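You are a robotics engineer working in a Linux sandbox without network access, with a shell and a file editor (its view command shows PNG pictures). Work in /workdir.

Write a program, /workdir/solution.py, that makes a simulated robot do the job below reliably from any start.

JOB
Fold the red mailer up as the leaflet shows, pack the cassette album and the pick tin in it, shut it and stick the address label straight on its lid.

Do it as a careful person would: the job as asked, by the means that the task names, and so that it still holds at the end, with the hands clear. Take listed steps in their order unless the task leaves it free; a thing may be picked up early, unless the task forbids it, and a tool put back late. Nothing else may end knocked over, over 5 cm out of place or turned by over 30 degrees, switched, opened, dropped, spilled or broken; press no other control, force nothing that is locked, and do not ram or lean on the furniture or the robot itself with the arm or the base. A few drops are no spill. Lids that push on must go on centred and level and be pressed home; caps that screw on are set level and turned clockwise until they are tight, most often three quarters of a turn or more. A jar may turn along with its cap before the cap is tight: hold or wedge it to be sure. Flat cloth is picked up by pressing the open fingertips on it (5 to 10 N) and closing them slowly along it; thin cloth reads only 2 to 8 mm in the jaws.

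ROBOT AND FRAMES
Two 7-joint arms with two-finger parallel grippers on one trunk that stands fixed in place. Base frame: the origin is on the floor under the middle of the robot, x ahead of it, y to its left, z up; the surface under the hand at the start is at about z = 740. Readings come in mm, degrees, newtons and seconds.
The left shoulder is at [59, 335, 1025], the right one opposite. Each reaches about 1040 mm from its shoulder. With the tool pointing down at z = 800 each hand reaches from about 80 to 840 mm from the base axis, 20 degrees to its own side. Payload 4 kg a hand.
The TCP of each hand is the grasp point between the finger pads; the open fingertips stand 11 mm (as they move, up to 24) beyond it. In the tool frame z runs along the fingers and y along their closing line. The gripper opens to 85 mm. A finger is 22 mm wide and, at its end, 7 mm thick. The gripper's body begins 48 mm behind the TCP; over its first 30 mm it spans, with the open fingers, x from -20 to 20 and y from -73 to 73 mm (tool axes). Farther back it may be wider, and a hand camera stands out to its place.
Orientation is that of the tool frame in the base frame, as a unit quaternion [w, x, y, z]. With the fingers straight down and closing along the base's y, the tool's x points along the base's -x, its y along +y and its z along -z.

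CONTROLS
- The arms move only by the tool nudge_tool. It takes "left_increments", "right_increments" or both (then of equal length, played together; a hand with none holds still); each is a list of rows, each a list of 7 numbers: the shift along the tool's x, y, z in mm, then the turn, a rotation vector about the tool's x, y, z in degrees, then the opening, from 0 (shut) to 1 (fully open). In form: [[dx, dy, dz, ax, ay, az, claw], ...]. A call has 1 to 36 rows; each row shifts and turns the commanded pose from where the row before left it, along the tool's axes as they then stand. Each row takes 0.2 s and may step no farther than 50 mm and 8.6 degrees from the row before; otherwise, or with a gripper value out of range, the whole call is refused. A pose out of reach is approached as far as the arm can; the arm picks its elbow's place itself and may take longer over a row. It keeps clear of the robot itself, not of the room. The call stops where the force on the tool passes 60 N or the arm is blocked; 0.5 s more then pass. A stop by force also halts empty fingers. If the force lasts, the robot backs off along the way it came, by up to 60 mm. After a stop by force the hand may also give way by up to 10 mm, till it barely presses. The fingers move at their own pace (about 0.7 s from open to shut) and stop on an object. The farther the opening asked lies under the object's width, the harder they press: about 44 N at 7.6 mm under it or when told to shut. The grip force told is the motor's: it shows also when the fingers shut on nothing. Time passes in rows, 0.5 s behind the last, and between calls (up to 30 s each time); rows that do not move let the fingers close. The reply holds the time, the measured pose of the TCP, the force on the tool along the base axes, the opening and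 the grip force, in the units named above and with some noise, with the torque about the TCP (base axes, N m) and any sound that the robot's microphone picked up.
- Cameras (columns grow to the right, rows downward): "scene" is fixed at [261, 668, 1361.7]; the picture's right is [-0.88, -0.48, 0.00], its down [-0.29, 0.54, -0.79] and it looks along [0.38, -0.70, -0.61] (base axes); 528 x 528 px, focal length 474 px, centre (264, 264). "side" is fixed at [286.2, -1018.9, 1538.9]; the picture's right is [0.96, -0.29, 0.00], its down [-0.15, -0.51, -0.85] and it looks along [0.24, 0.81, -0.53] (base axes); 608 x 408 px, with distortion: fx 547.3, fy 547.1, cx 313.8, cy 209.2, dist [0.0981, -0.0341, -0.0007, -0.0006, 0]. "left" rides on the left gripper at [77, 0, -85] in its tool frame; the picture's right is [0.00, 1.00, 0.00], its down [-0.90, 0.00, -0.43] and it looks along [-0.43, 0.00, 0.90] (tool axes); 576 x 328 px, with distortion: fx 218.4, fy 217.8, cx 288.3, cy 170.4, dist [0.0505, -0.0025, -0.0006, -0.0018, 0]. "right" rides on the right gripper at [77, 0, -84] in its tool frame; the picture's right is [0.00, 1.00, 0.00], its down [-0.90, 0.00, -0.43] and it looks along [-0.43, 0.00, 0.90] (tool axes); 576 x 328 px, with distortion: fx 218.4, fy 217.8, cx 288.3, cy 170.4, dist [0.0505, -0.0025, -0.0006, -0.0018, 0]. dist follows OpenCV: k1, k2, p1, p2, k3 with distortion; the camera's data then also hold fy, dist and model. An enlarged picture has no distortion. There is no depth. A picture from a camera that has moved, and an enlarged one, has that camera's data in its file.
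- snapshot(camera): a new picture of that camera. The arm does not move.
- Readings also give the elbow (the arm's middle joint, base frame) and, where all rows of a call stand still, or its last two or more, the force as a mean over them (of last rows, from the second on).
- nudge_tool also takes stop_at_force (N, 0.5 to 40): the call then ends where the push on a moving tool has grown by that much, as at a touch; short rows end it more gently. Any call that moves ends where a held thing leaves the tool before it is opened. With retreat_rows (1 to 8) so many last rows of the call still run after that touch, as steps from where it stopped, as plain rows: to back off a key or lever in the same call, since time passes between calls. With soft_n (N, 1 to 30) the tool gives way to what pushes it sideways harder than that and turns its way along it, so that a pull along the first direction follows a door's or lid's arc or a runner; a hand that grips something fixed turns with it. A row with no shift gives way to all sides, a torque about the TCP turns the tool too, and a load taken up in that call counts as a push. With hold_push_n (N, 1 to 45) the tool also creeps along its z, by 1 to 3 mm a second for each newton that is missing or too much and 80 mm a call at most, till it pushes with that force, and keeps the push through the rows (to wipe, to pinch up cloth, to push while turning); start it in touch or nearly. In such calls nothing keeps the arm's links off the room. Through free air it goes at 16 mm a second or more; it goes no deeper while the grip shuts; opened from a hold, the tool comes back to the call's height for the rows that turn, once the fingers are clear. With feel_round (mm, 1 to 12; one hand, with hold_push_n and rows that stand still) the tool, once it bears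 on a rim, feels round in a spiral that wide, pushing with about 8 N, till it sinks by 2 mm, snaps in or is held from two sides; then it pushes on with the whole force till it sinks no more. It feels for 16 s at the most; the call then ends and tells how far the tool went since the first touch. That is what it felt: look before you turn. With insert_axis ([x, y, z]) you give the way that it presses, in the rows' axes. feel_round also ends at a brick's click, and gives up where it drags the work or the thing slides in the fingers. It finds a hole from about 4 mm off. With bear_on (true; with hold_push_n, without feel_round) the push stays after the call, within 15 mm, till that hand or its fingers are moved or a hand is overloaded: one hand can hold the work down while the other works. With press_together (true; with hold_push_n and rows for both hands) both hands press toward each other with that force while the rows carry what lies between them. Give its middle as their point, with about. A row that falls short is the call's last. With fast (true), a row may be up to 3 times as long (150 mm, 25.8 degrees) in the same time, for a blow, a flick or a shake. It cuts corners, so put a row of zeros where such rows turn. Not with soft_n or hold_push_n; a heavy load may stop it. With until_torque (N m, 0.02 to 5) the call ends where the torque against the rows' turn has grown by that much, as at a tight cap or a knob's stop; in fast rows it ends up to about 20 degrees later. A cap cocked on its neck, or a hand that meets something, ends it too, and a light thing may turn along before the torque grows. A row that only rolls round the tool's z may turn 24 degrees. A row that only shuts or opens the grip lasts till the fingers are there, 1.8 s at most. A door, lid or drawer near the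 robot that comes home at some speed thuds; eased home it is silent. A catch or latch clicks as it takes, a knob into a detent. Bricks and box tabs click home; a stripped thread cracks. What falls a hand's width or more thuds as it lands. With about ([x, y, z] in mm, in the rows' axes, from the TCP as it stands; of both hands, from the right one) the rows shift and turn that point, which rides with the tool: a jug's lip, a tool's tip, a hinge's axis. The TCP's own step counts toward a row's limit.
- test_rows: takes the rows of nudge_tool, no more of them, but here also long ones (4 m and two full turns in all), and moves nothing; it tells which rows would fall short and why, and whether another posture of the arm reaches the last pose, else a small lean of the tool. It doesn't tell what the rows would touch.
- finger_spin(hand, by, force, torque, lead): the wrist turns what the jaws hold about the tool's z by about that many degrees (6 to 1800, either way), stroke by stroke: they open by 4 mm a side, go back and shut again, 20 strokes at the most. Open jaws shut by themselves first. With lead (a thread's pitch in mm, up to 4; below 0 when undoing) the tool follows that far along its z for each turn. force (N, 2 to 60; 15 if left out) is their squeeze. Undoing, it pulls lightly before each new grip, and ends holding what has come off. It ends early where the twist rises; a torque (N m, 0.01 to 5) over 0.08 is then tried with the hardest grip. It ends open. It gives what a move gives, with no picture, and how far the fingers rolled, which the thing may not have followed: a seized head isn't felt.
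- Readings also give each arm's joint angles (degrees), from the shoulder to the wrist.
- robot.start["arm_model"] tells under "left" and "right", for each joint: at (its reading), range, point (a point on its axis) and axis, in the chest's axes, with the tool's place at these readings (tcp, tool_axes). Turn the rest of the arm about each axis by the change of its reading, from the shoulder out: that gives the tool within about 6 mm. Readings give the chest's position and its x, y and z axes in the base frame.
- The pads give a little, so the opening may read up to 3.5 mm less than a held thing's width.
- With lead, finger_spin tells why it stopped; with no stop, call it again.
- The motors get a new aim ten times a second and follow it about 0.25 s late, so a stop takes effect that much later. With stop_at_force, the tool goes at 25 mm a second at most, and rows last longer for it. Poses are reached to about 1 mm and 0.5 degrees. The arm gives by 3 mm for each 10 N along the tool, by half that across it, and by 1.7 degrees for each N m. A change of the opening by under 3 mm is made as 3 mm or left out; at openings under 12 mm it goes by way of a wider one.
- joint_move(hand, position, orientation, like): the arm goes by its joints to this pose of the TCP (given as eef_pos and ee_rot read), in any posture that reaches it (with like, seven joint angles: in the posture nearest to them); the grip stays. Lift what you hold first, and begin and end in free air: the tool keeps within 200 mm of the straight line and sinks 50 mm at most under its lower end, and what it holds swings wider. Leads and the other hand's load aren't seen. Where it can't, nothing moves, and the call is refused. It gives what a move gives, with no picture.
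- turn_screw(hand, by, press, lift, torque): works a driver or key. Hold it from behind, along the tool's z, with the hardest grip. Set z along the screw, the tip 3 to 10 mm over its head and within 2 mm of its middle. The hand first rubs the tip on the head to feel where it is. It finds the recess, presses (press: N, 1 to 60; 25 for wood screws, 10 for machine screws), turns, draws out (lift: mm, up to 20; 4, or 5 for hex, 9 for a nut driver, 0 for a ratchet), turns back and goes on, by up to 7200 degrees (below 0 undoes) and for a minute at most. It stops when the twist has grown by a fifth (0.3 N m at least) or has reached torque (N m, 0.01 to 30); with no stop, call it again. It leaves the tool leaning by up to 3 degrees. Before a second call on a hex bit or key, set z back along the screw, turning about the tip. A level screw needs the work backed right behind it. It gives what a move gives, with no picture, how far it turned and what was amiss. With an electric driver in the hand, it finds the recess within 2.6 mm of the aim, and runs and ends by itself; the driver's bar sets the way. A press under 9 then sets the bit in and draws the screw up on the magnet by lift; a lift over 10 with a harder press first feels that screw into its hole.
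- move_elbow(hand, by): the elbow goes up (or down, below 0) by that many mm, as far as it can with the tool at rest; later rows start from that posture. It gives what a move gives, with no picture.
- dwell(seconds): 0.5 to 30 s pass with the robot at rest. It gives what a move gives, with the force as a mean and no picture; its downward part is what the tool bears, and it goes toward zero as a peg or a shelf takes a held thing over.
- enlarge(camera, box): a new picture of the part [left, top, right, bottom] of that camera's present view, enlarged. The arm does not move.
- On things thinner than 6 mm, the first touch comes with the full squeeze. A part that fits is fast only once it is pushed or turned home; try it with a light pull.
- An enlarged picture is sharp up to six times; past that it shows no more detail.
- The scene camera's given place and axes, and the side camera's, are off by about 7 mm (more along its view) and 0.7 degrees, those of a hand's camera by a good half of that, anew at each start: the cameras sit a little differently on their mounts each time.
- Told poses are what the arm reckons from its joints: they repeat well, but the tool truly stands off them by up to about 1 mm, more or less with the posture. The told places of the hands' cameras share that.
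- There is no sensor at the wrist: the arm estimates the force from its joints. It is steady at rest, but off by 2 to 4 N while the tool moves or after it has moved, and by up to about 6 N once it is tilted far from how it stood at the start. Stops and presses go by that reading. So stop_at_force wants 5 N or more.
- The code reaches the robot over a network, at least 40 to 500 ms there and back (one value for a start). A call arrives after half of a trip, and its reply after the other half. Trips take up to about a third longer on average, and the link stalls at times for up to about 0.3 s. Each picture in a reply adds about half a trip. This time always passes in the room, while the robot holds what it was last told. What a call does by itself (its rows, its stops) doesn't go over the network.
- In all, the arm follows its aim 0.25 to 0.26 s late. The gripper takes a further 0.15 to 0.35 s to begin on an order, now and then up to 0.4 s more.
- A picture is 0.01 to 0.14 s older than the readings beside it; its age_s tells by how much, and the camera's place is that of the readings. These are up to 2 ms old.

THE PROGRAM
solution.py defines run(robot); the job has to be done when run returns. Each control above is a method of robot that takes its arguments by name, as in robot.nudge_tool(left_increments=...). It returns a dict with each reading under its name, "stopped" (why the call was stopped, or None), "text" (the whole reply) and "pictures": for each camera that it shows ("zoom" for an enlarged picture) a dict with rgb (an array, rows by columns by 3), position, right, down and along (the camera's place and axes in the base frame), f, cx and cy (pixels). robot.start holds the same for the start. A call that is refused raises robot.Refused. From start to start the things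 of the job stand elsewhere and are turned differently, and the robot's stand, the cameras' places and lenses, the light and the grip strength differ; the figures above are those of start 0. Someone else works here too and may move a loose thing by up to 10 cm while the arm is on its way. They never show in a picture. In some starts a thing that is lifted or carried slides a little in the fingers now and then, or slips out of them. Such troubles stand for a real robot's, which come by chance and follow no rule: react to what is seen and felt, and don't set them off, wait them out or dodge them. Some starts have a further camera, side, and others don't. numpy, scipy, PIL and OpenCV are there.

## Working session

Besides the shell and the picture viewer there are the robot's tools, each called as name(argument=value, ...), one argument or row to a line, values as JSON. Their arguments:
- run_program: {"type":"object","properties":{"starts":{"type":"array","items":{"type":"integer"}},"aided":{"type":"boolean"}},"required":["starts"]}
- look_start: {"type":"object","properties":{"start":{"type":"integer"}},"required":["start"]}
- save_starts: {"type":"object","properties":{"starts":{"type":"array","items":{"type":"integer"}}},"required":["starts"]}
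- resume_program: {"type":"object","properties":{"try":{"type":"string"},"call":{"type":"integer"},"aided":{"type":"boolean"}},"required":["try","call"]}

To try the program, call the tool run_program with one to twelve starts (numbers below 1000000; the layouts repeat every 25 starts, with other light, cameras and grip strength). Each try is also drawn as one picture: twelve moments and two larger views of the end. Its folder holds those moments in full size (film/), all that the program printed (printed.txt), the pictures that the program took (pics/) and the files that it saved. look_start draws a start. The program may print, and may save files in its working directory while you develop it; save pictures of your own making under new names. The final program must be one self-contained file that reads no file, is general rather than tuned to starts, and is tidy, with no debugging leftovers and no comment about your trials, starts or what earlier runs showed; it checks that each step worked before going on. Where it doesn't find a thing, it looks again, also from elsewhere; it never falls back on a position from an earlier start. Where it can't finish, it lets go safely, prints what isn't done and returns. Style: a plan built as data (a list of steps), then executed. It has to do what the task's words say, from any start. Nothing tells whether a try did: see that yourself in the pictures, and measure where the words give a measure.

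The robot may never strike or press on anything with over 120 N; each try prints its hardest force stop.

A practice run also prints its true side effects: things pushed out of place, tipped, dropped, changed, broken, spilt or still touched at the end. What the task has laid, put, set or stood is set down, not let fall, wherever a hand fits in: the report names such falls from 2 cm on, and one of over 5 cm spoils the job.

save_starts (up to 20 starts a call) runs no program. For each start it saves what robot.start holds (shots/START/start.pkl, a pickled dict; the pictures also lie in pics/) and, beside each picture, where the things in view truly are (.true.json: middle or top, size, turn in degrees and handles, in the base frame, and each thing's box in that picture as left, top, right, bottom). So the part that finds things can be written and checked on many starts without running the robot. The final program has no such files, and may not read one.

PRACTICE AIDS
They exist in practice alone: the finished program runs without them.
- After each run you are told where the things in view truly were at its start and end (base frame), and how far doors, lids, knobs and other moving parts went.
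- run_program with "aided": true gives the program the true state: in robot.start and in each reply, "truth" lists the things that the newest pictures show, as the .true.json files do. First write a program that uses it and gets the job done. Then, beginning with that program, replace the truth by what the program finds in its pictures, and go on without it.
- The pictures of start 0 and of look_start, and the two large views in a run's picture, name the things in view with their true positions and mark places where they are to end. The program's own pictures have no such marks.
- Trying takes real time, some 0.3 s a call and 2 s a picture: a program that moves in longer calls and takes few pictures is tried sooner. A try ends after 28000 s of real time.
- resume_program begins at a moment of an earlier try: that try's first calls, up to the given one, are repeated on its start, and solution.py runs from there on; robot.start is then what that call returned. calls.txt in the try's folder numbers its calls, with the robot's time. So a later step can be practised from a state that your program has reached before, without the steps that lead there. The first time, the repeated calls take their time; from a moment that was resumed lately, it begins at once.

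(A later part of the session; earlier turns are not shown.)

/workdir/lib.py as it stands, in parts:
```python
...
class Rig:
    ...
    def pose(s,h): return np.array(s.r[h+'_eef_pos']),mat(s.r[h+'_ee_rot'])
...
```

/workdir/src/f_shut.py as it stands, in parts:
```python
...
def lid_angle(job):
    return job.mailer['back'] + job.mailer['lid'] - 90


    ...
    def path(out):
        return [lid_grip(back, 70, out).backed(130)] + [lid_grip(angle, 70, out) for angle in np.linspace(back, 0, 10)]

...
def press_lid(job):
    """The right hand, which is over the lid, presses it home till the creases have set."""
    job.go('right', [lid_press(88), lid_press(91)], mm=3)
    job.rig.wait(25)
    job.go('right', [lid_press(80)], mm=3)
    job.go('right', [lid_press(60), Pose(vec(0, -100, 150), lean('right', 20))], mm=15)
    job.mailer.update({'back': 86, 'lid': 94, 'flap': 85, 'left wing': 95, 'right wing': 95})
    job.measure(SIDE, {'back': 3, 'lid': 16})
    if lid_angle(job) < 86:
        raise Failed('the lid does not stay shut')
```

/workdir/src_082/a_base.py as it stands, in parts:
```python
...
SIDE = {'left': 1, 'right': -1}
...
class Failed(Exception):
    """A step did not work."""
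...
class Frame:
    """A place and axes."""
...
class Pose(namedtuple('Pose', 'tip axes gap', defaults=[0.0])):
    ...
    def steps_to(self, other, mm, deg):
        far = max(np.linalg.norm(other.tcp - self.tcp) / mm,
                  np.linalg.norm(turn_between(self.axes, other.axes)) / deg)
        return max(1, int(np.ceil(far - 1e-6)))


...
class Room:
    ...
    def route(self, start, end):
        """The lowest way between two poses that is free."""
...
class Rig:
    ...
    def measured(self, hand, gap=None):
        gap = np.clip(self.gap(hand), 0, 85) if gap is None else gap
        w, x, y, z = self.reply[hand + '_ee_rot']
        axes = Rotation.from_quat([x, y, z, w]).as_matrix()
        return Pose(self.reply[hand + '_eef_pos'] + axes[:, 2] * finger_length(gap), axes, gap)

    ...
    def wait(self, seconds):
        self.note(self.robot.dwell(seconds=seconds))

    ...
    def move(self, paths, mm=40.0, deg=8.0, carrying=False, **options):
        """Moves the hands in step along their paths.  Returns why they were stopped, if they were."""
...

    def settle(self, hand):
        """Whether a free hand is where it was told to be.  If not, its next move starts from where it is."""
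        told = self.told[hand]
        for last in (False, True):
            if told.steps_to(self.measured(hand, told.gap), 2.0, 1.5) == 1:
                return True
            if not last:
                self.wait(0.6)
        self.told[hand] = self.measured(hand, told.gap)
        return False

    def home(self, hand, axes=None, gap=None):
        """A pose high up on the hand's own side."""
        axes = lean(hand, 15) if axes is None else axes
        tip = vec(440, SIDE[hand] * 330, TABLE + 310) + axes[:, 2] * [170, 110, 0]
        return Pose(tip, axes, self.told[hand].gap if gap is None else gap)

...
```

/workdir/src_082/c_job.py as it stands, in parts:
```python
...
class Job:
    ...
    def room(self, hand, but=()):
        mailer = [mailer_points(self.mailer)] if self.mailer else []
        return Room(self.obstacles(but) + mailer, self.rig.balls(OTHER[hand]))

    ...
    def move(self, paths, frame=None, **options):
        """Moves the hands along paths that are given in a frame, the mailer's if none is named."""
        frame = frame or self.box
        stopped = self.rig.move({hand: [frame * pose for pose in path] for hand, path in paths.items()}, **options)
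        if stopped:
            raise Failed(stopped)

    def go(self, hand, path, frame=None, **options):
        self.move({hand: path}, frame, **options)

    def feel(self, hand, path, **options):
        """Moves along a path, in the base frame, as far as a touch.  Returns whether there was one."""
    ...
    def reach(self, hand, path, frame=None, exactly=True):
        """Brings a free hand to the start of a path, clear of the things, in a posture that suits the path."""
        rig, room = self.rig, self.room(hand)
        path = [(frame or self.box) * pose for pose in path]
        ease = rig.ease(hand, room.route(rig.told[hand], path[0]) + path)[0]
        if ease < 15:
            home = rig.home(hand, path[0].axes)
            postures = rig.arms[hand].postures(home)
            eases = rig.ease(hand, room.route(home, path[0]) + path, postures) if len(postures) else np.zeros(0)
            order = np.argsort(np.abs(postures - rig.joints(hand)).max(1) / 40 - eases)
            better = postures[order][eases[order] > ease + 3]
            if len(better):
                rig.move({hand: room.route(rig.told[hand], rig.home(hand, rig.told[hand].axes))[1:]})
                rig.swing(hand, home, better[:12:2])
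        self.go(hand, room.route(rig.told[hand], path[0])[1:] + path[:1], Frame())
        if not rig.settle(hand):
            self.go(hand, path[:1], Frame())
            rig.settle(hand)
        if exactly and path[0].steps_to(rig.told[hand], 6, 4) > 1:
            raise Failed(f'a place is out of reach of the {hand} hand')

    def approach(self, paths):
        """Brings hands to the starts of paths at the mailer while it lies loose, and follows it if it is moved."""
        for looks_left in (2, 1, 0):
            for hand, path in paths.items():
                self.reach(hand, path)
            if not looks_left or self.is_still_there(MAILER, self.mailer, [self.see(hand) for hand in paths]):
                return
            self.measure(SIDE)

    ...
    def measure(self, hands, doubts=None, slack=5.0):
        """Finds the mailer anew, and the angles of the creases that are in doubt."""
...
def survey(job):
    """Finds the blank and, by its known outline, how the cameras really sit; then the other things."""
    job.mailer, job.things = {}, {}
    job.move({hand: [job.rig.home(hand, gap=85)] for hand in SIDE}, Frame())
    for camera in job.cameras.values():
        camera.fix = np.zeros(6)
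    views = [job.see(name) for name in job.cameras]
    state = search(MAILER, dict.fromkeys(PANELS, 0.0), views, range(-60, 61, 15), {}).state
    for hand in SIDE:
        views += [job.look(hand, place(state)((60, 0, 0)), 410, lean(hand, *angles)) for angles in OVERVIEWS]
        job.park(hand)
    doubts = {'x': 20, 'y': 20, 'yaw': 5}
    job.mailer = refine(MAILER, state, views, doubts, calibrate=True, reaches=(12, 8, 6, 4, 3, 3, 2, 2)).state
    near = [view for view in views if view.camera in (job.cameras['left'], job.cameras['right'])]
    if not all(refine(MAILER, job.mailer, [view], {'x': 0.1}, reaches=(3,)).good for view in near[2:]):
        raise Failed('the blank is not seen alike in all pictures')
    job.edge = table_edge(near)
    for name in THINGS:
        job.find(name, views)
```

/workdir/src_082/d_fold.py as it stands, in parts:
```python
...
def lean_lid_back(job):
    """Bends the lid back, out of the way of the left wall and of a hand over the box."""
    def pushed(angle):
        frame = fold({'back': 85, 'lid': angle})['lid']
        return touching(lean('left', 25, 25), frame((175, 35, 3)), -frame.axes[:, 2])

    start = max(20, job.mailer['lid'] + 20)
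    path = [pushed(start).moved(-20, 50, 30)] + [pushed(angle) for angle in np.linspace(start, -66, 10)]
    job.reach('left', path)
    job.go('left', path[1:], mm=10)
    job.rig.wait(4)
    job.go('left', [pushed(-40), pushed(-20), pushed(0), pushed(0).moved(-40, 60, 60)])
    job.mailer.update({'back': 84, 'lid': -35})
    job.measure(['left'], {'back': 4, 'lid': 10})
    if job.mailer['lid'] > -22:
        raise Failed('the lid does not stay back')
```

```bash
cd /workdir && for d in runs/082*; do echo -n "$d:$(ls $d/pics | grep -c '^000_side.png') "; done; echo; python3 - <<'E'
import sys; sys.path.insert(0,'tools'); from ed import *
p='src/c_job.py'
sub(p,'''        if stopped:
            raise Failed(stopped)

    def go(''','''        if stopped:
            raise Failed(stopped)
        for hand in paths:
            if not self.rig.is_at(hand, self.rig.told[hand], 35, 15) and not self.rig.settle(hand):
                raise Failed(f'the {hand} hand does not follow')

    def go(''')
cut(p,"        self.go(hand, room.route(rig.told[hand], path[0])[1:] + path[:1], Frame())\n","    def approach",'''        for way in (room.route(rig.told[hand], path[0])[1:], []):
            stopped = rig.move({hand: way + path[:1]})
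            if stopped:
                raise Failed(stopped)
            if rig.settle(hand):
                break
        if exactly and not rig.is_at(hand, path[0], 6, 4):
            raise Failed(f'a place is out of reach of the {hand} hand')

''')
sub(p,"    job.move({hand: [job.rig.home(hand, gap=85)] for hand in SIDE}, Frame())\n","    job.rig.move({hand: [job.rig.home(hand, gap=85)] for hand in SIDE})\n")
p='src/a_base.py'
cut(p,"    def settle(self, hand):","    def home(",'''    def is_at(self, hand, pose, mm, deg):
        return pose.steps_to(self.measured(hand, pose.gap), mm, deg) == 1

    def settle(self, hand):
        """Whether a free hand is where it was told to be.  If not, its next move starts from where it is."""
        told = self.told[hand]
        if not self.is_at(hand, told, 2, 1.5):
            self.wait(0.6)
        if not self.is_at(hand, told, 2, 1.5):
            self.told[hand] = self.measured(hand, told.gap)
        return self.told[hand] is told

''')
p='src/d_fold.py'
sub(p,"np.linspace(start, -66, 10)","np.linspace(start, -73, 10)")
sub(p,"'lid': -35}","'lid': -38}")
sub(p,"if job.mailer['lid'] > -22:","if job.mailer['lid'] > -27:")
p='src/f_shut.py'
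sub(p,'''    job.measure(SIDE, {'back': 3, 'lid': 16})
    if lid_angle(job) < 86:
''','''    fit = job.measure(SIDE, {'back': 3, 'lid': 16})
    if lid_angle(job) < 86 or fit.match < 0.75:
''')
E
python3 tools/build.py dev letgo=1
```

```text
runs/082_start0:1 runs/082_start1:1 runs/082_start11:1 runs/082_start12:1 runs/082_start13:1 runs/082_start14:1 runs/082_start16:1 runs/082_start20:1 runs/082_start23:1 runs/082_start3:1 runs/082_start5:1 runs/082_start6:1 
```

run_program(
  starts=[27,29,32,33,34,35,40,42,43,44,46,47],
  aided=true,
)

```text
start 27: the program ran to its end; ended at 1123 s after 447 calls; force stops 0; side effects: none; picture: runs/084_start27/film.png
truly, at the start (base frame, mm): red mailer middle [594.0, 13.0, 741.0], turned -89.0 degrees; cassette album middle [828.0, 301.0, 774.0], turned -86.0 degrees; red mailer inside top [598.0, 13.0, 743.0], turned -89.0 degrees; pick tin middle [553.0, 328.0, 750.0], turned -86.0 degrees; address label middle [756.0, -212.0, 816.0], turned -101.0 degrees; red mailer right front ear middle [518.0, -98.0, 741.0], turned to -0.0 degrees (shut 90.0, open 0.0); red mailer right wall top middle [597.0, -130.0, 741.0], turned to 0.0 degrees (shut 90.0, open 0.0); red mailer right inner wall middle [598.0, -159.0, 741.0], turned to 0.0 degrees (shut 90.0, open 0.0); red mailer right outer wall middle [597.0, -101.0, 741.0], turned to -0.0 degrees (shut 90.0, open 0.0); red mailer front wall middle [515.0, 11.0, 741.0], turned to 0.0 degrees (shut 90.0, open 0.0); red mailer right back ear middle [675.0, -94.0, 741.0], turned to 0.0 degrees (shut 90.0, open 0.0); red mailer back wall middle [674.0, 14.0, 741.0], turned to -0.0 degrees (shut 90.0, open 0.0); red mailer right lid wing middle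 [755.0, -79.0, 741.0], turned to 0.0 degrees (shut 90.0, open 0.0); red mailer left front ear middle [514.0, 119.0, 741.0], turned to -0.0 degrees (shut 90.0, open 0.0); red mailer left inner wall middle [590.0, 184.0, 741.0], turned to 0.0 degrees (shut 90.0, open 0.0); red mailer left outer wall middle [592.0, 126.0, 741.0], turned to -0.0 degrees (shut 90.0, open 0.0)
truly, at the end (base frame, mm): red mailer middle [560.0, -11.0, 741.0], turned -86.0 degrees; pick tin middle [553.0, -23.0, 770.0], turned -86.0 degrees; address label middle [565.0, -13.0, 792.0], turned -87.0 degrees; red mailer right wall top middle [565.0, -96.0, 793.0], turned to 89.1 degrees (shut 90.0, open 0.0); red mailer right front ear middle [534.0, -98.0, 767.0], turned to 89.4 degrees (shut 90.0, open 0.0); red mailer left wall top middle [554.0, 74.0, 793.0], turned to 89.3 degrees (shut 90.0, open 0.0); red mailer right outer wall middle [566.0, -100.0, 767.0], turned to 89.4 degrees (shut 90.0, open 0.0); red mailer right inner wall middle [565.0, -93.0, 768.0], turned to 90.0 degrees (shut 90.0, open 0.0); red mailer left front ear middle [522.0, 72.0, 767.0], turned to 89.4 degrees (shut 90.0, open 0.0); red mailer right lid wing middle [571.0, -83.0, 772.0], turned to 103.3 degrees (shut 90.0, open 0.0); red mailer left outer wall middle [554.0, 77.0, 767.0], turned to 89.4 degrees (shut 90.0, open 0.0); red mailer left inner wall middle [554.0, 70.0, 768.0], turned to 89.9 degrees (shut 90.0, open 0.0); red mailer right back ear middle [599.0, -94.0, 768.0], turned to 89.4 degrees (shut 90.0, open 0.0); red mailer left lid wing middle [561.0, 62.0, 772.0], turned to 103.3 degrees (shut 90.0, open 0.0); red mailer front wall middle [504.0, -15.0, 767.0], turned to 86.9 degrees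 (shut 90.0, open 0.0); red mailer lid middle [567.0, -11.0, 790.0], turned to 98.3 degrees (shut 90.0, open 0.0)
truly, parts that move: red mailer right front ear turns from 90 (shut) to 0 (open) degrees: -0 at the start, -27.9 to 156.4 on the way, 89.4 at the end; red mailer right wall top turns from 90 (shut) to 0 (open) degrees: 0 at the start, 0 to 93.7 on the way, 89.1 at the end; red mailer right inner wall turns from 90 (shut) to 0 (open) degrees: 0 at the start, 0 to 108.2 on the way, 90 at the end; red mailer right outer wall turns from 90 (shut) to 0 (open) degrees: -0 at the start, -0 to 90.5 on the way, 89.4 at the end; red mailer front wall turns from 90 (shut) to 0 (open) degrees: 0 at the start, 0 to 146.6 on the way, 86.9 at the end; red mailer right back ear turns from 90 (shut) to 0 (open) degrees: 0 at the start, 0 to 166.2 on the way, 89.4 at the end; red mailer back wall turns from 90 (shut) to 0 (open) degrees: -0 at the start, -2.9 to 111.7 on the way, 84 at the end; red mailer right lid wing turns from 90 (shut) to 0 (open) degrees: 0 at the start, 0 to 172 on the way, 103.3 at the end
all done 1123s real 1892s

start 29: the program ran to its end; ended at 1100 s after 472 calls; force stops 0; side effects: none; picture: runs/084_start29/film.png
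truly, at the start (base frame, mm): red mailer middle [626.0, 10.0, 741.0], turned -79.0 degrees; cassette album middle [750.0, 226.0, 774.0], turned -54.0 degrees; red mailer inside top [630.0, 11.0, 743.0], turned -79.0 degrees; pick tin middle [609.0, 302.0, 750.0], turned -83.0 degrees; address label middle [727.0, -303.0, 816.0], turned -95.0 degrees; red mailer left inner wall middle [594.0, 178.0, 741.0], turned to 0.0 degrees (shut 90.0, open 0.0); red mailer right front ear middle [570.0, -111.0, 741.0], turned to -0.0 degrees (shut 90.0, open 0.0); red mailer left wall top middle [599.0, 150.0, 741.0], turned to 0.0 degrees (shut 90.0, open 0.0); red mailer left front ear middle [529.0, 102.0, 741.0], turned to -0.0 degrees (shut 90.0, open 0.0); red mailer left outer wall middle [605.0, 122.0, 741.0], turned to -0.0 degrees (shut 90.0, open 0.0); red mailer right inner wall middle [659.0, -158.0, 741.0], turned to 0.0 degrees (shut 90.0, open 0.0); red mailer right wall top middle [653.0, -130.0, 741.0], turned to 0.0 degrees (shut 90.0, open 0.0); red mailer right outer wall middle [648.0, -102.0, 741.0], turned to -0.0 degrees (shut 90.0, open 0.0); red mailer left back ear middle [683.0, 131.0, 741.0], turned to 0.0 degrees (shut 90.0, open 0.0); red mailer front wall middle [549.0, -5.0, 741.0], turned to 0.0 degrees (shut 90.0, open 0.0); red mailer right back ear middle [724.0, -82.0, 741.0], turned to 0.0 degrees (shut 90.0, open 0.0)
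truly, at the end (base frame, mm): red mailer middle [561.0, -2.0, 741.0], turned -86.0 degrees; cassette album middle [553.0, -6.0, 751.0], turned -86.0 degrees; red mailer inside top [565.0, -2.0, 743.0], turned -86.0 degrees; pick tin middle [558.0, -14.0, 770.0], turned -85.0 degrees; address label middle [566.0, -4.0, 792.0], turned -87.0 degrees; red mailer left wall top middle [555.0, 83.0, 793.0], turned to 88.0 degrees (shut 90.0, open 0.0); red mailer right wall top middle [567.0, -87.0, 793.0], turned to 87.9 degrees (shut 90.0, open 0.0); red mailer right front ear middle [535.0, -89.0, 767.0], turned to 89.4 degrees (shut 90.0, open 0.0); red mailer left front ear middle [523.0, 81.0, 767.0], turned to 89.4 degrees (shut 90.0, open 0.0); red mailer left outer wall middle [555.0, 86.0, 767.0], turned to 89.4 degrees (shut 90.0, open 0.0); red mailer right outer wall middle [567.0, -90.0, 767.0], turned to 89.4 degrees (shut 90.0, open 0.0); red mailer left inner wall middle [555.0, 79.0, 768.0], turned to 91.2 degrees (shut 90.0, open 0.0); red mailer right inner wall middle [567.0, -83.0, 768.0], turned to 91.3 degrees (shut 90.0, open 0.0); red mailer left lid wing middle [562.0, 71.0, 772.0], turned to 103.3 degrees (shut 90.0, open 0.0); red mailer right lid wing middle [572.0, -74.0, 772.0], turned to 103.3 degrees (shut 90.0, open 0.0); red mailer left back ear middle [588.0, 85.0, 768.0], turned to 89.4 degrees (shut 90.0, open 0.0)
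truly, parts that move: red mailer left inner wall turns from 90 (shut) to 0 (open) degrees: 0 at the start, 0 to 109 on the way, 91.2 at the end; red mailer right front ear turns from 90 (shut) to 0 (open) degrees: -0 at the start, -29.9 to 155.9 on the way, 89.4 at the end; red mailer left wall top turns from 90 (shut) to 0 (open) degrees: 0 at the start, 0 to 90.7 on the way, 88 at the end; red mailer left front ear turns from 90 (shut) to 0 (open) degrees: -0 at the start, -29.9 to 161 on the way, 89.4 at the end; red mailer left outer wall turns from 90 (shut) to 0 (open) degrees: -0 at the start, -0 to 90.5 on the way, 89.4 at the end; red mailer right inner wall turns from 90 (shut) to 0 (open) degrees: 0 at the start, 0 to 109 on the way, 91.3 at the end; red mailer right wall top turns from 90 (shut) to 0 (open) degrees: 0 at the start, 0 to 94 on the way, 87.9 at the end; red mailer right outer wall turns from 90 (shut) to 0 (open) degrees: -0 at the start, -0 to 90.5 on the way, 89.4 at the end
all done 1100s real 1942s

start 32: the program ran to its end; ended at 1095 s after 455 calls; force stops 0; side effects: none; picture: runs/084_start32/film.png
truly, at the start (base frame, mm): red mailer middle [593.0, 71.0, 741.0], turned -92.0 degrees; cassette album middle [747.0, 345.0, 774.0], turned -52.0 degrees; red mailer inside top [597.0, 70.0, 743.0], turned -92.0 degrees; pick tin middle [593.0, 347.0, 750.0], turned -89.0 degrees; address label middle [722.0, -218.0, 816.0], turned -103.0 degrees; red mailer right front ear middle [512.0, -35.0, 741.0], turned to -0.0 degrees (shut 90.0, open 0.0); red mailer left inner wall middle [598.0, 242.0, 741.0], turned to 0.0 degrees (shut 90.0, open 0.0); red mailer right wall top middle [589.0, -72.0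, 741.0], turned to 0.0 degrees (shut 90.0, open 0.0); red mailer right inner wall middle [588.0, -101.0, 741.0], turned to 0.0 degrees (shut 90.0, open 0.0); red mailer right outer wall middle [590.0, -43.0, 741.0], turned to -0.0 degrees (shut 90.0, open 0.0); red mailer left wall top middle [597.0, 213.0, 741.0], turned to 0.0 degrees (shut 90.0, open 0.0); red mailer front wall middle [514.0, 73.0, 741.0], turned to 0.0 degrees (shut 90.0, open 0.0); red mailer left front ear middle [518.0, 181.0, 741.0], turned to -0.0 degrees (shut 90.0, open 0.0); red mailer left outer wall middle [596.0, 184.0, 741.0], turned to -0.0 degrees (shut 90.0, open 0.0); red mailer right back ear middle [668.0, -40.0, 741.0], turned to 0.0 degrees (shut 90.0, open 0.0); red mailer left back ear middle [674.0, 177.0, 741.0], turned to 0.0 degrees (shut 90.0, open 0.0)
truly, at the end (base frame, mm): red mailer middle [557.0, -7.0, 741.0], turned -88.0 degrees; cassette album middle [546.0, -9.0, 751.0], turned -87.0 degrees; red mailer inside top [561.0, -7.0, 743.0], turned -88.0 degrees; pick tin middle [551.0, -19.0, 770.0], turned -88.0 degrees; address label middle [564.0, -10.0, 792.0], turned -89.0 degrees; red mailer right wall top middle [561.0, -93.0, 793.0], turned to 87.4 degrees (shut 90.0, open 0.0); red mailer left wall top middle [554.0, 78.0, 793.0], turned to 87.9 degrees (shut 90.0, open 0.0); red mailer right front ear middle [529.0, -94.0, 766.0], turned to 89.4 degrees (shut 90.0, open 0.0); red mailer right outer wall middle [561.0, -96.0, 767.0], turned to 89.4 degrees (shut 90.0, open 0.0); red mailer left front ear middle [523.0, 76.0, 766.0], turned to 89.4 degrees (shut 90.0, open 0.0); red mailer right inner wall middle [560.0, -89.0, 768.0], turned to 91.8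 degrees (shut 90.0, open 0.0); red mailer right lid wing middle [567.0, -80.0, 772.0], turned to 103.3 degrees (shut 90.0, open 0.0); red mailer left outer wall middle [554.0, 81.0, 767.0], turned to 89.4 degrees (shut 90.0, open 0.0); red mailer left inner wall middle [554.0, 74.0, 768.0], turned to 91.3 degrees (shut 90.0, open 0.0); red mailer right back ear middle [594.0, -91.0, 768.0], turned to 89.5 degrees (shut 90.0, open 0.0); red mailer left lid wing middle [561.0, 65.0, 772.0], turned to 103.3 degrees (shut 90.0, open 0.0)
truly, parts that move: red mailer right front ear turns from 90 (shut) to 0 (open) degrees: -0 at the start, -34.5 to 155.5 on the way, 89.4 at the end; red mailer left inner wall turns from 90 (shut) to 0 (open) degrees: 0 at the start, 0 to 109.1 on the way, 91.3 at the end; red mailer right wall top turns from 90 (shut) to 0 (open) degrees: 0 at the start, 0 to 93.2 on the way, 87.4 at the end; red mailer right inner wall turns from 90 (shut) to 0 (open) degrees: 0 at the start, 0 to 109.2 on the way, 91.8 at the end; red mailer right outer wall turns from 90 (shut) to 0 (open) degrees: -0 at the start, -0 to 90.5 on the way, 89.4 at the end; red mailer left wall top turns from 90 (shut) to 0 (open) degrees: 0 at the start, 0 to 91.8 on the way, 87.9 at the end; red mailer front wall turns from 90 (shut) to 0 (open) degrees: 0 at the start, 0 to 148.2 on the way, 88.3 at the end; red mailer left front ear turns from 90 (shut) to 0 (open) degrees: -0 at the start, -34.5 to 161.2 on the way, 89.4 at the end
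all done 1095s real 1869s

start 33: the program ran to its end; ended at 1021 s after 451 calls; force stops 0; side effects: none; picture: runs/084_start33/film.png
truly, at the start (base frame, mm): red mailer middle [601.0, 23.0, 741.0], turned -89.0 degrees; cassette album middle [824.0, 297.0, 774.0], turned -81.0 degrees; red mailer inside top [605.0, 23.0, 743.0], turned -89.0 degrees; pick tin middle [722.0, 261.0, 750.0], turned -66.0 degrees; address label middle [732.0, -233.0, 816.0], turned -115.0 degrees; red mailer right inner wall middle [604.0, -148.0, 741.0], turned to 0.0 degrees (shut 90.0, open 0.0); red mailer right front ear middle [525.0, -86.0, 741.0], turned to -0.0 degrees (shut 90.0, open 0.0); red mailer right wall top middle [603.0, -120.0, 741.0], turned to 0.0 degrees (shut 90.0, open 0.0); red mailer right outer wall middle [603.0, -91.0, 741.0], turned to -0.0 degrees (shut 90.0, open 0.0); red mailer left front ear middle [522.0, 130.0, 741.0], turned to -0.0 degrees (shut 90.0, open 0.0); red mailer left inner wall middle [599.0, 194.0, 741.0], turned to 0.0 degrees (shut 90.0, open 0.0); red mailer left wall top middle [599.0, 166.0, 741.0], turned to 0.0 degrees (shut 90.0, open 0.0); red mailer left outer wall middle [600.0, 137.0, 741.0], turned to -0.0 degrees (shut 90.0, open 0.0); red mailer right back ear middle [681.0, -84.0, 741.0], turned to 0.0 degrees (shut 90.0, open 0.0); red mailer front wall middle [522.0, 22.0, 741.0], turned to 0.0 degrees (shut 90.0, open 0.0); red mailer left back ear middle [678.0, 132.0, 741.0], turned to 0.0 degrees (shut 90.0, open 0.0)
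truly, at the end (base frame, mm): red mailer middle [561.0, -15.0, 741.0], turned -89.0 degrees; cassette album middle [549.0, -17.0, 751.0], turned -89.0 degrees; red mailer inside top [565.0, -15.0, 743.0], turned -89.0 degrees; pick tin middle [555.0, -28.0, 770.0], turned -88.0 degrees; address label middle [568.0, -18.0, 792.0], turned -89.0 degrees; red mailer right wall top middle [562.0, -101.0, 793.0], turned to 88.2 degrees (shut 90.0, open 0.0); red mailer right front ear middle [531.0, -101.0, 767.0], turned to 89.4 degrees (shut 90.0, open 0.0); red mailer right outer wall middle [563.0, -104.0, 767.0], turned to 89.4 degrees (shut 90.0, open 0.0); red mailer left wall top middle [560.0, 70.0, 793.0], turned to 88.8 degrees (shut 90.0, open 0.0); red mailer right inner wall middle [562.0, -97.0, 768.0], turned to 91.0 degrees (shut 90.0, open 0.0); red mailer right lid wing middle [568.0, -88.0, 772.0], turned to 103.3 degrees (shut 90.0, open 0.0); red mailer left front ear middle [528.0, 69.0, 767.0], turned to 89.4 degrees (shut 90.0, open 0.0); red mailer right back ear middle [595.0, -100.0, 768.0], turned to 89.4 degrees (shut 90.0, open 0.0); red mailer left outer wall middle [560.0, 73.0, 767.0], turned to 89.4 degrees (shut 90.0, open 0.0); red mailer left inner wall middle [560.0, 66.0, 768.0], turned to 90.4 degrees (shut 90.0, open 0.0); red mailer left lid wing middle [566.0, 57.0, 772.0], turned to 103.3 degrees (shut 90.0, open 0.0)
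truly, parts that move: red mailer right inner wall turns from 90 (shut) to 0 (open) degrees: 0 at the start, 0 to 109.5 on the way, 91 at the end; red mailer right front ear turns from 90 (shut) to 0 (open) degrees: -0 at the start, -27.9 to 156.4 on the way, 89.4 at the end; red mailer right wall top turns from 90 (shut) to 0 (open) degrees: 0 at the start, 0 to 93.3 on the way, 88.2 at the end; red mailer right outer wall turns from 90 (shut) to 0 (open) degrees: -0 at the start, -0 to 90.5 on the way, 89.4 at the end; red mailer left front ear turns from 90 (shut) to 0 (open) degrees: -0 at the start, -27.9 to 161.7 on the way, 89.4 at the end; red mailer left inner wall turns from 90 (shut) to 0 (open) degrees: 0 at the start, 0 to 109.7 on the way, 90.4 at the end; red mailer left wall top turns from 90 (shut) to 0 (open) degrees: 0 at the start, 0 to 91.9 on the way, 88.8 at the end; red mailer left outer wall turns from 90 (shut) to 0 (open) degrees: -0 at the start, -0 to 90.5 on the way, 89.4 at the end
all done 1021s real 1797s

start 34: the program ran to its end; ended at 1122 s after 468 calls; force stops 0; side effects: none; picture: runs/084_start34/film.png
truly, at the start (base frame, mm): red mailer middle [621.0, 7.0, 741.0], turned -89.0 degrees; cassette album middle [808.0, 332.0, 774.0], turned -58.0 degrees; red mailer inside top [625.0, 7.0, 743.0], turned -89.0 degrees; pick tin middle [569.0, 314.0, 750.0], turned -96.0 degrees; address label middle [719.0, -250.0, 816.0], turned -104.0 degrees; red mailer right front ear middle [546.0, -103.0, 741.0], turned to -0.0 degrees (shut 90.0, open 0.0); red mailer right inner wall middle [626.0, -164.0, 741.0], turned to 0.0 degrees (shut 90.0, open 0.0); red mailer right wall top middle [625.0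, -135.0, 741.0], turned to 0.0 degrees (shut 90.0, open 0.0); red mailer right outer wall middle [624.0, -107.0, 741.0], turned to -0.0 degrees (shut 90.0, open 0.0); red mailer left front ear middle [541.0, 114.0, 741.0], turned to -0.0 degrees (shut 90.0, open 0.0); red mailer left inner wall middle [617.0, 178.0, 741.0], turned to 0.0 degrees (shut 90.0, open 0.0); red mailer front wall middle [542.0, 5.0, 741.0], turned to 0.0 degrees (shut 90.0, open 0.0); red mailer left wall top middle [618.0, 150.0, 741.0], turned to 0.0 degrees (shut 90.0, open 0.0); red mailer right back ear middle [702.0, -99.0, 741.0], turned to 0.0 degrees (shut 90.0, open 0.0); red mailer left outer wall middle [619.0, 121.0, 741.0], turned to -0.0 degrees (shut 90.0, open 0.0); label feeder middle [771.0, -263.0, 777.0], turned -104.0 degrees
truly, at the end (base frame, mm): red mailer middle [560.0, 1.0, 741.0], turned -85.0 degrees; cassette album middle [548.0, -3.0, 751.0], turned -86.0 degrees; red mailer inside top [564.0, 2.0, 743.0], turned -85.0 degrees; pick tin middle [554.0, -14.0, 770.0], turned -85.0 degrees; address label middle [566.0, -1.0, 792.0], turned -86.0 degrees; red mailer left wall top middle [553.0, 86.0, 793.0], turned to 89.9 degrees (shut 90.0, open 0.0); red mailer right wall top middle [567.0, -84.0, 793.0], turned to 89.4 degrees (shut 90.0, open 0.0); red mailer left front ear middle [520.0, 84.0, 768.0], turned to 89.4 degrees (shut 90.0, open 0.0); red mailer right front ear middle [534.0, -86.0, 768.0], turned to 89.4 degrees (shut 90.0, open 0.0); red mailer left outer wall middle [553.0, 90.0, 767.0], turned to 89.4 degrees (shut 90.0, open 0.0); red mailer left inner wall middle [554.0, 83.0, 768.0], turned to 89.3 degrees (shut 90.0, open 0.0);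 red mailer right outer wall middle [568.0, -87.0, 767.0], turned to 89.4 degrees (shut 90.0, open 0.0); red mailer left lid wing middle [560.0, 74.0, 772.0], turned to 103.3 degrees (shut 90.0, open 0.0); red mailer right inner wall middle [567.0, -80.0, 768.0], turned to 89.8 degrees (shut 90.0, open 0.0); red mailer left back ear middle [586.0, 89.0, 768.0], turned to 89.4 degrees (shut 90.0, open 0.0); red mailer right lid wing middle [572.0, -71.0, 772.0], turned to 103.3 degrees (shut 90.0, open 0.0)
truly, parts that move: red mailer right front ear turns from 90 (shut) to 0 (open) degrees: -0 at the start, -27.9 to 156.3 on the way, 89.4 at the end; red mailer right inner wall turns from 90 (shut) to 0 (open) degrees: 0 at the start, 0 to 108.6 on the way, 89.8 at the end; red mailer right wall top turns from 90 (shut) to 0 (open) degrees: 0 at the start, 0 to 93.9 on the way, 89.4 at the end; red mailer right outer wall turns from 90 (shut) to 0 (open) degrees: -0 at the start, -0 to 90.5 on the way, 89.4 at the end; red mailer left front ear turns from 90 (shut) to 0 (open) degrees: -0 at the start, -27.9 to 160.5 on the way, 89.4 at the end; red mailer left inner wall turns from 90 (shut) to 0 (open) degrees: 0 at the start, 0 to 108.8 on the way, 89.3 at the end; red mailer front wall turns from 90 (shut) to 0 (open) degrees: 0 at the start, 0 to 146.5 on the way, 84.2 at the end; red mailer left wall top turns from 90 (shut) to 0 (open) degrees: 0 at the start, 0 to 92.7 on the way, 89.9 at the end
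all done 1121s real 1916s

start 35: the program ran to its end; ended at 1142 s after 460 calls; force stops 0; side effects: none; picture: runs/084_start35/film.png
truly, at the start (base frame, mm): red mailer middle [604.0, 15.0, 741.0], turned -90.0 degrees; cassette album middle [835.0, 283.0, 774.0], turned -95.0 degrees; red mailer inside top [608.0, 15.0, 743.0], turned -90.0 degrees; pick tin middle [761.0, 259.0, 750.0], turned -67.0 degrees; address label middle [787.0, -325.0, 816.0], turned -90.0 degrees; red mailer right front ear middle [526.0, -93.0, 741.0], turned to -0.0 degrees (shut 90.0, open 0.0); red mailer front wall middle [525.0, 15.0, 741.0], turned to 0.0 degrees (shut 90.0, open 0.0); red mailer right wall top middle [604.0, -128.0, 741.0], turned to 0.0 degrees (shut 90.0, open 0.0); red mailer right outer wall middle [604.0, -99.0, 741.0], turned to -0.0 degrees (shut 90.0, open 0.0); red mailer left inner wall middle [604.0, 186.0, 741.0], turned to 0.0 degrees (shut 90.0, open 0.0); red mailer left front ear middle [526.0, 123.0, 741.0], turned to -0.0 degrees (shut 90.0, open 0.0); red mailer right inner wall middle [604.0, -156.0, 741.0], turned to 0.0 degrees (shut 90.0, open 0.0); red mailer left wall top middle [604.0, 158.0, 741.0], turned to 0.0 degrees (shut 90.0, open 0.0); red mailer left outer wall middle [604.0, 129.0, 741.0], turned to -0.0 degrees (shut 90.0, open 0.0); red mailer right back ear middle [683.0, -93.0, 741.0], turned to 0.0 degrees (shut 90.0, open 0.0); red mailer left back ear middle [682.0, 123.0, 741.0], turned to 0.0 degrees (shut 90.0, open 0.0)
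truly, at the end (base frame, mm): red mailer middle [558.0, -12.0, 741.0], turned -89.0 degrees; cassette album middle [546.0, -15.0, 751.0], turned -88.0 degrees; red mailer inside top [562.0, -12.0, 743.0], turned -89.0 degrees; pick tin middle [551.0, -26.0, 770.0], turned -88.0 degrees; address label middle [564.0, -15.0, 792.0], turned -89.0 degrees; red mailer right wall top middle [559.0, -98.0, 793.0], turned to 88.3 degrees (shut 90.0, open 0.0); red mailer right front ear middle [527.0, -98.0, 767.0], turned to 89.4 degrees (shut 90.0, open 0.0); red mailer left wall top middle [557.0, 73.0, 793.0], turned to 89.3 degrees (shut 90.0, open 0.0); red mailer right outer wall middle [559.0, -101.0, 767.0], turned to 89.4 degrees (shut 90.0, open 0.0); red mailer right inner wall middle [559.0, -94.0, 768.0], turned to 90.9 degrees (shut 90.0, open 0.0); red mailer right lid wing middle [565.0, -85.0, 772.0], turned to 103.3 degrees (shut 90.0, open 0.0); red mailer left front ear middle [525.0, 72.0, 767.0], turned to 89.4 degrees (shut 90.0, open 0.0); red mailer right back ear middle [592.0, -97.0, 768.0], turned to 89.4 degrees (shut 90.0, open 0.0); red mailer left outer wall middle [557.0, 76.0, 767.0], turned to 89.4 degrees (shut 90.0, open 0.0); red mailer left inner wall middle [557.0, 69.0, 768.0], turned to 89.9 degrees (shut 90.0, open 0.0); red mailer left lid wing middle [563.0, 60.0, 772.0], turned to 103.3 degrees (shut 90.0, open 0.0)
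truly, parts that move: red mailer right front ear turns from 90 (shut) to 0 (open) degrees: -0 at the start, -27.9 to 155.1 on the way, 89.4 at the end; red mailer front wall turns from 90 (shut) to 0 (open) degrees: 0 at the start, 0 to 146.5 on the way, 85.7 at the end; red mailer right wall top turns from 90 (shut) to 0 (open) degrees: 0 at the start, 0 to 93.9 on the way, 88.3 at the end; red mailer right outer wall turns from 90 (shut) to 0 (open) degrees: -0 at the start, -0 to 90.5 on the way, 89.4 at the end; red mailer left inner wall turns from 90 (shut) to 0 (open) degrees: 0 at the start, 0 to 109.6 on the way, 89.9 at the end; red mailer left front ear turns from 90 (shut) to 0 (open) degrees: -0 at the start, -27.9 to 162.8 on the way, 89.4 at the end; red mailer right inner wall turns from 90 (shut) to 0 (open) degrees: 0 at the start, 0 to 110 on the way, 90.9 at the end; red mailer left wall top turns from 90 (shut) to 0 (open) degrees: 0 at the start, 0 to 92.3 on the way, 89.3 at the end
all done 1142s real 2007s

start 40: the program ran to its end; ended at 1157 s after 461 calls; force stops 0; side effects: none; picture: runs/084_start40/film.png
truly, at the start (base frame, mm): red mailer middle [606.0, 1.0, 741.0], turned -89.0 degrees; cassette album middle [866.0, 232.0, 774.0], turned -95.0 degrees; red mailer inside top [610.0, 2.0, 743.0], turned -89.0 degrees; pick tin middle [745.0, 328.0, 750.0], turned -109.0 degrees; address label middle [788.0, -256.0, 816.0], turned -63.0 degrees; red mailer right front ear middle [531.0, -109.0, 741.0], turned to -0.0 degrees (shut 90.0, open 0.0); red mailer right inner wall middle [610.0, -170.0, 741.0], turned to 0.0 degrees (shut 90.0, open 0.0); red mailer right wall top middle [610.0, -141.0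, 741.0], turned to 0.0 degrees (shut 90.0, open 0.0); red mailer right outer wall middle [609.0, -112.0, 741.0], turned to -0.0 degrees (shut 90.0, open 0.0); red mailer front wall middle [527.0, 0.0, 741.0], turned to -0.0 degrees (shut 90.0, open 0.0); red mailer right back ear middle [687.0, -105.0, 741.0], turned to 0.0 degrees (shut 90.0, open 0.0); red mailer left inner wall middle [602.0, 173.0, 741.0], turned to 0.0 degrees (shut 90.0, open 0.0); red mailer left front ear middle [525.0, 108.0, 741.0], turned to -0.0 degrees (shut 90.0, open 0.0); red mailer left wall top middle [603.0, 144.0, 741.0], turned to 0.0 degrees (shut 90.0, open 0.0); red mailer left outer wall middle [603.0, 115.0, 741.0], turned to -0.0 degrees (shut 90.0, open 0.0); red mailer back wall middle [686.0, 3.0, 741.0], turned to -0.0 degrees (shut 90.0, open 0.0)
truly, at the end (base frame, mm): red mailer middle [606.0, -20.0, 741.0], turned -87.0 degrees; cassette album middle [599.0, -24.0, 751.0], turned -86.0 degrees; red mailer inside top [610.0, -19.0, 743.0], turned -87.0 degrees; pick tin middle [603.0, -33.0, 770.0], turned -86.0 degrees; address label middle [611.0, -21.0, 792.0], turned -87.0 degrees; red mailer right wall top middle [611.0, -105.0, 793.0], turned to 88.2 degrees (shut 90.0, open 0.0); red mailer right front ear middle [579.0, -107.0, 767.0], turned to 89.4 degrees (shut 90.0, open 0.0); red mailer right outer wall middle [611.0, -108.0, 767.0], turned to 89.4 degrees (shut 90.0, open 0.0); red mailer left wall top middle [601.0, 66.0, 793.0], turned to 88.5 degrees (shut 90.0, open 0.0); red mailer right inner wall middle [611.0, -101.0, 768.0], turned to 91.0 degrees (shut 90.0, open 0.0); red mailer right lid wing middle [616.0, -92.0, 772.0], turned to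 103.3 degrees (shut 90.0, open 0.0); red mailer left front ear middle [568.0, 63.0, 767.0], turned to 89.4 degrees (shut 90.0, open 0.0); red mailer left outer wall middle [600.0, 69.0, 767.0], turned to 89.4 degrees (shut 90.0, open 0.0); red mailer right back ear middle [644.0, -103.0, 768.0], turned to 89.4 degrees (shut 90.0, open 0.0); red mailer left inner wall middle [601.0, 62.0, 768.0], turned to 90.7 degrees (shut 90.0, open 0.0); red mailer left lid wing middle [607.0, 53.0, 772.0], turned to 103.3 degrees (shut 90.0, open 0.0)
truly, parts that move: red mailer right front ear turns from 90 (shut) to 0 (open) degrees: -0 at the start, -25.1 to 156.9 on the way, 89.4 at the end; red mailer right inner wall turns from 90 (shut) to 0 (open) degrees: 0 at the start, 0 to 109.3 on the way, 91 at the end; red mailer right wall top turns from 90 (shut) to 0 (open) degrees: 0 at the start, 0 to 94.4 on the way, 88.2 at the end; red mailer right outer wall turns from 90 (shut) to 0 (open) degrees: -0 at the start, -0 to 90.5 on the way, 89.4 at the end; red mailer front wall turns from 90 (shut) to 0 (open) degrees: -0 at the start, -0 to 145.1 on the way, 85.9 at the end; red mailer right back ear turns from 90 (shut) to 0 (open) degrees: 0 at the start, 0 to 164.8 on the way, 89.4 at the end; red mailer left inner wall turns from 90 (shut) to 0 (open) degrees: 0 at the start, 0 to 109.7 on the way, 90.7 at the end; red mailer left front ear turns from 90 (shut) to 0 (open) degrees: -0 at the start, -25.1 to 164.2 on the way, 89.4 at the end
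all done 1157s real 2041s

start 42: the program ran to its end; ended at 1100 s after 440 calls; force stops 0; side effects: order label is still touched; picture: runs/084_start42/film.png
truly, at the start (base frame, mm): red mailer middle [595.0, -31.0, 741.0], turned -84.0 degrees; cassette album middle [859.0, 249.0, 774.0], turned -110.0 degrees; red mailer inside top [599.0, -31.0, 743.0], turned -84.0 degrees; pick tin middle [722.0, 333.0, 750.0], turned -92.0 degrees; address label middle [739.0, -320.0, 816.0], turned -54.0 degrees; red mailer right front ear middle [529.0, -147.0, 741.0], turned to -0.0 degrees (shut 90.0, open 0.0); red mailer right inner wall middle [613.0, -202.0, 741.0], turned to 0.0 degrees (shut 90.0, open 0.0); red mailer right wall top middle [610.0, -173.0, 741.0], turned to 0.0 degrees (shut 90.0, open 0.0); red mailer right outer wall middle [607.0, -145.0, 741.0], turned to -0.0 degrees (shut 90.0, open 0.0); red mailer left front ear middle [506.0, 68.0, 741.0], turned to -0.0 degrees (shut 90.0, open 0.0); red mailer front wall middle [516.0, -40.0, 741.0], turned to 0.0 degrees (shut 90.0, open 0.0); red mailer left inner wall middle [577.0, 139.0, 741.0], turned to 0.0 degrees (shut 90.0, open 0.0); red mailer left wall top middle [580.0, 111.0, 741.0], turned to 0.0 degrees (shut 90.0, open 0.0); red mailer right back ear middle [684.0, -131.0, 741.0], turned to 0.0 degrees (shut 90.0, open 0.0); red mailer left outer wall middle [583.0, 82.0, 741.0], turned to -0.0 degrees (shut 90.0, open 0.0); label feeder middle [782.0, -289.0, 777.0], turned -54.0 degrees
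truly, at the end (base frame, mm): red mailer middle [555.0, -13.0, 741.0], turned -89.0 degrees; cassette album middle [542.0, -17.0, 751.0], turned -89.0 degrees; pick tin middle [548.0, -25.0, 770.0], turned -89.0 degrees; address label middle [587.0, -175.0, 953.0], turned -82.0 degrees; red mailer right wall top middle [556.0, -99.0, 793.0], turned to 88.5 degrees (shut 90.0, open 0.0); red mailer right lid wing middle [561.0, -86.0, 775.0], turned to 103.3 degrees (shut 90.0, open 0.0); red mailer right outer wall middle [556.0, -102.0, 767.0], turned to 89.4 degrees (shut 90.0, open 0.0); red mailer right inner wall middle [556.0, -95.0, 768.0], turned to 90.7 degrees (shut 90.0, open 0.0); red mailer right back ear middle [589.0, -98.0, 768.0], turned to 89.4 degrees (shut 90.0, open 0.0); red mailer right front ear middle [524.0, -99.0, 767.0], turned to 89.4 degrees (shut 90.0, open 0.0); red mailer lid middle [561.0, -13.0, 793.0], turned to 95.0 degrees (shut 90.0, open 0.0); red mailer tuck flap middle [506.0, -14.0, 772.0], turned to 83.2 degrees (shut 90.0, open 0.0); red mailer front wall middle [500.0, -14.0, 767.0], turned to 87.4 degrees (shut 90.0, open 0.0); red mailer back wall middle [611.0, -13.0, 767.0], turned to 84.2 degrees (shut 90.0, open 0.0); red mailer left wall top middle [554.0, 72.0, 793.0], turned to 89.2 degrees (shut 90.0, open 0.0); label feeder middle [782.0, -289.0, 777.0], turned -54.0 degrees
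truly, parts that move: red mailer right front ear turns from 90 (shut) to 0 (open) degrees: -0 at the start, -27.9 to 154.5 on the way, 89.4 at the end; red mailer right inner wall turns from 90 (shut) to 0 (open) degrees: 0 at the start, 0 to 109.4 on the way, 90.7 at the end; red mailer right wall top turns from 90 (shut) to 0 (open) degrees: 0 at the start, 0 to 94.2 on the way, 88.5 at the end; red mailer right outer wall turns from 90 (shut) to 0 (open) degrees: -0 at the start, -0 to 90.5 on the way, 89.4 at the end; red mailer left front ear turns from 90 (shut) to 0 (open) degrees: -0 at the start, -27.9 to 161.4 on the way, 89.4 at the end; red mailer front wall turns from 90 (shut) to 0 (open) degrees: 0 at the start, 0 to 146.6 on the way, 87.4 at the end; red mailer left inner wall turns from 90 (shut) to 0 (open) degrees: 0 at the start, 0 to 108.6 on the way, 90 at the end; red mailer left wall top turns from 90 (shut) to 0 (open) degrees: 0 at the start, 0 to 92.2 on the way, 89.2 at the end
failed at 24 line the label up over the lid: a place is out of reach of the right hand 1100s real 1787s

start 43: the program ran to its end; ended at 1170 s after 460 calls; force stops 0; side effects: none; picture: runs/084_start43/film.png
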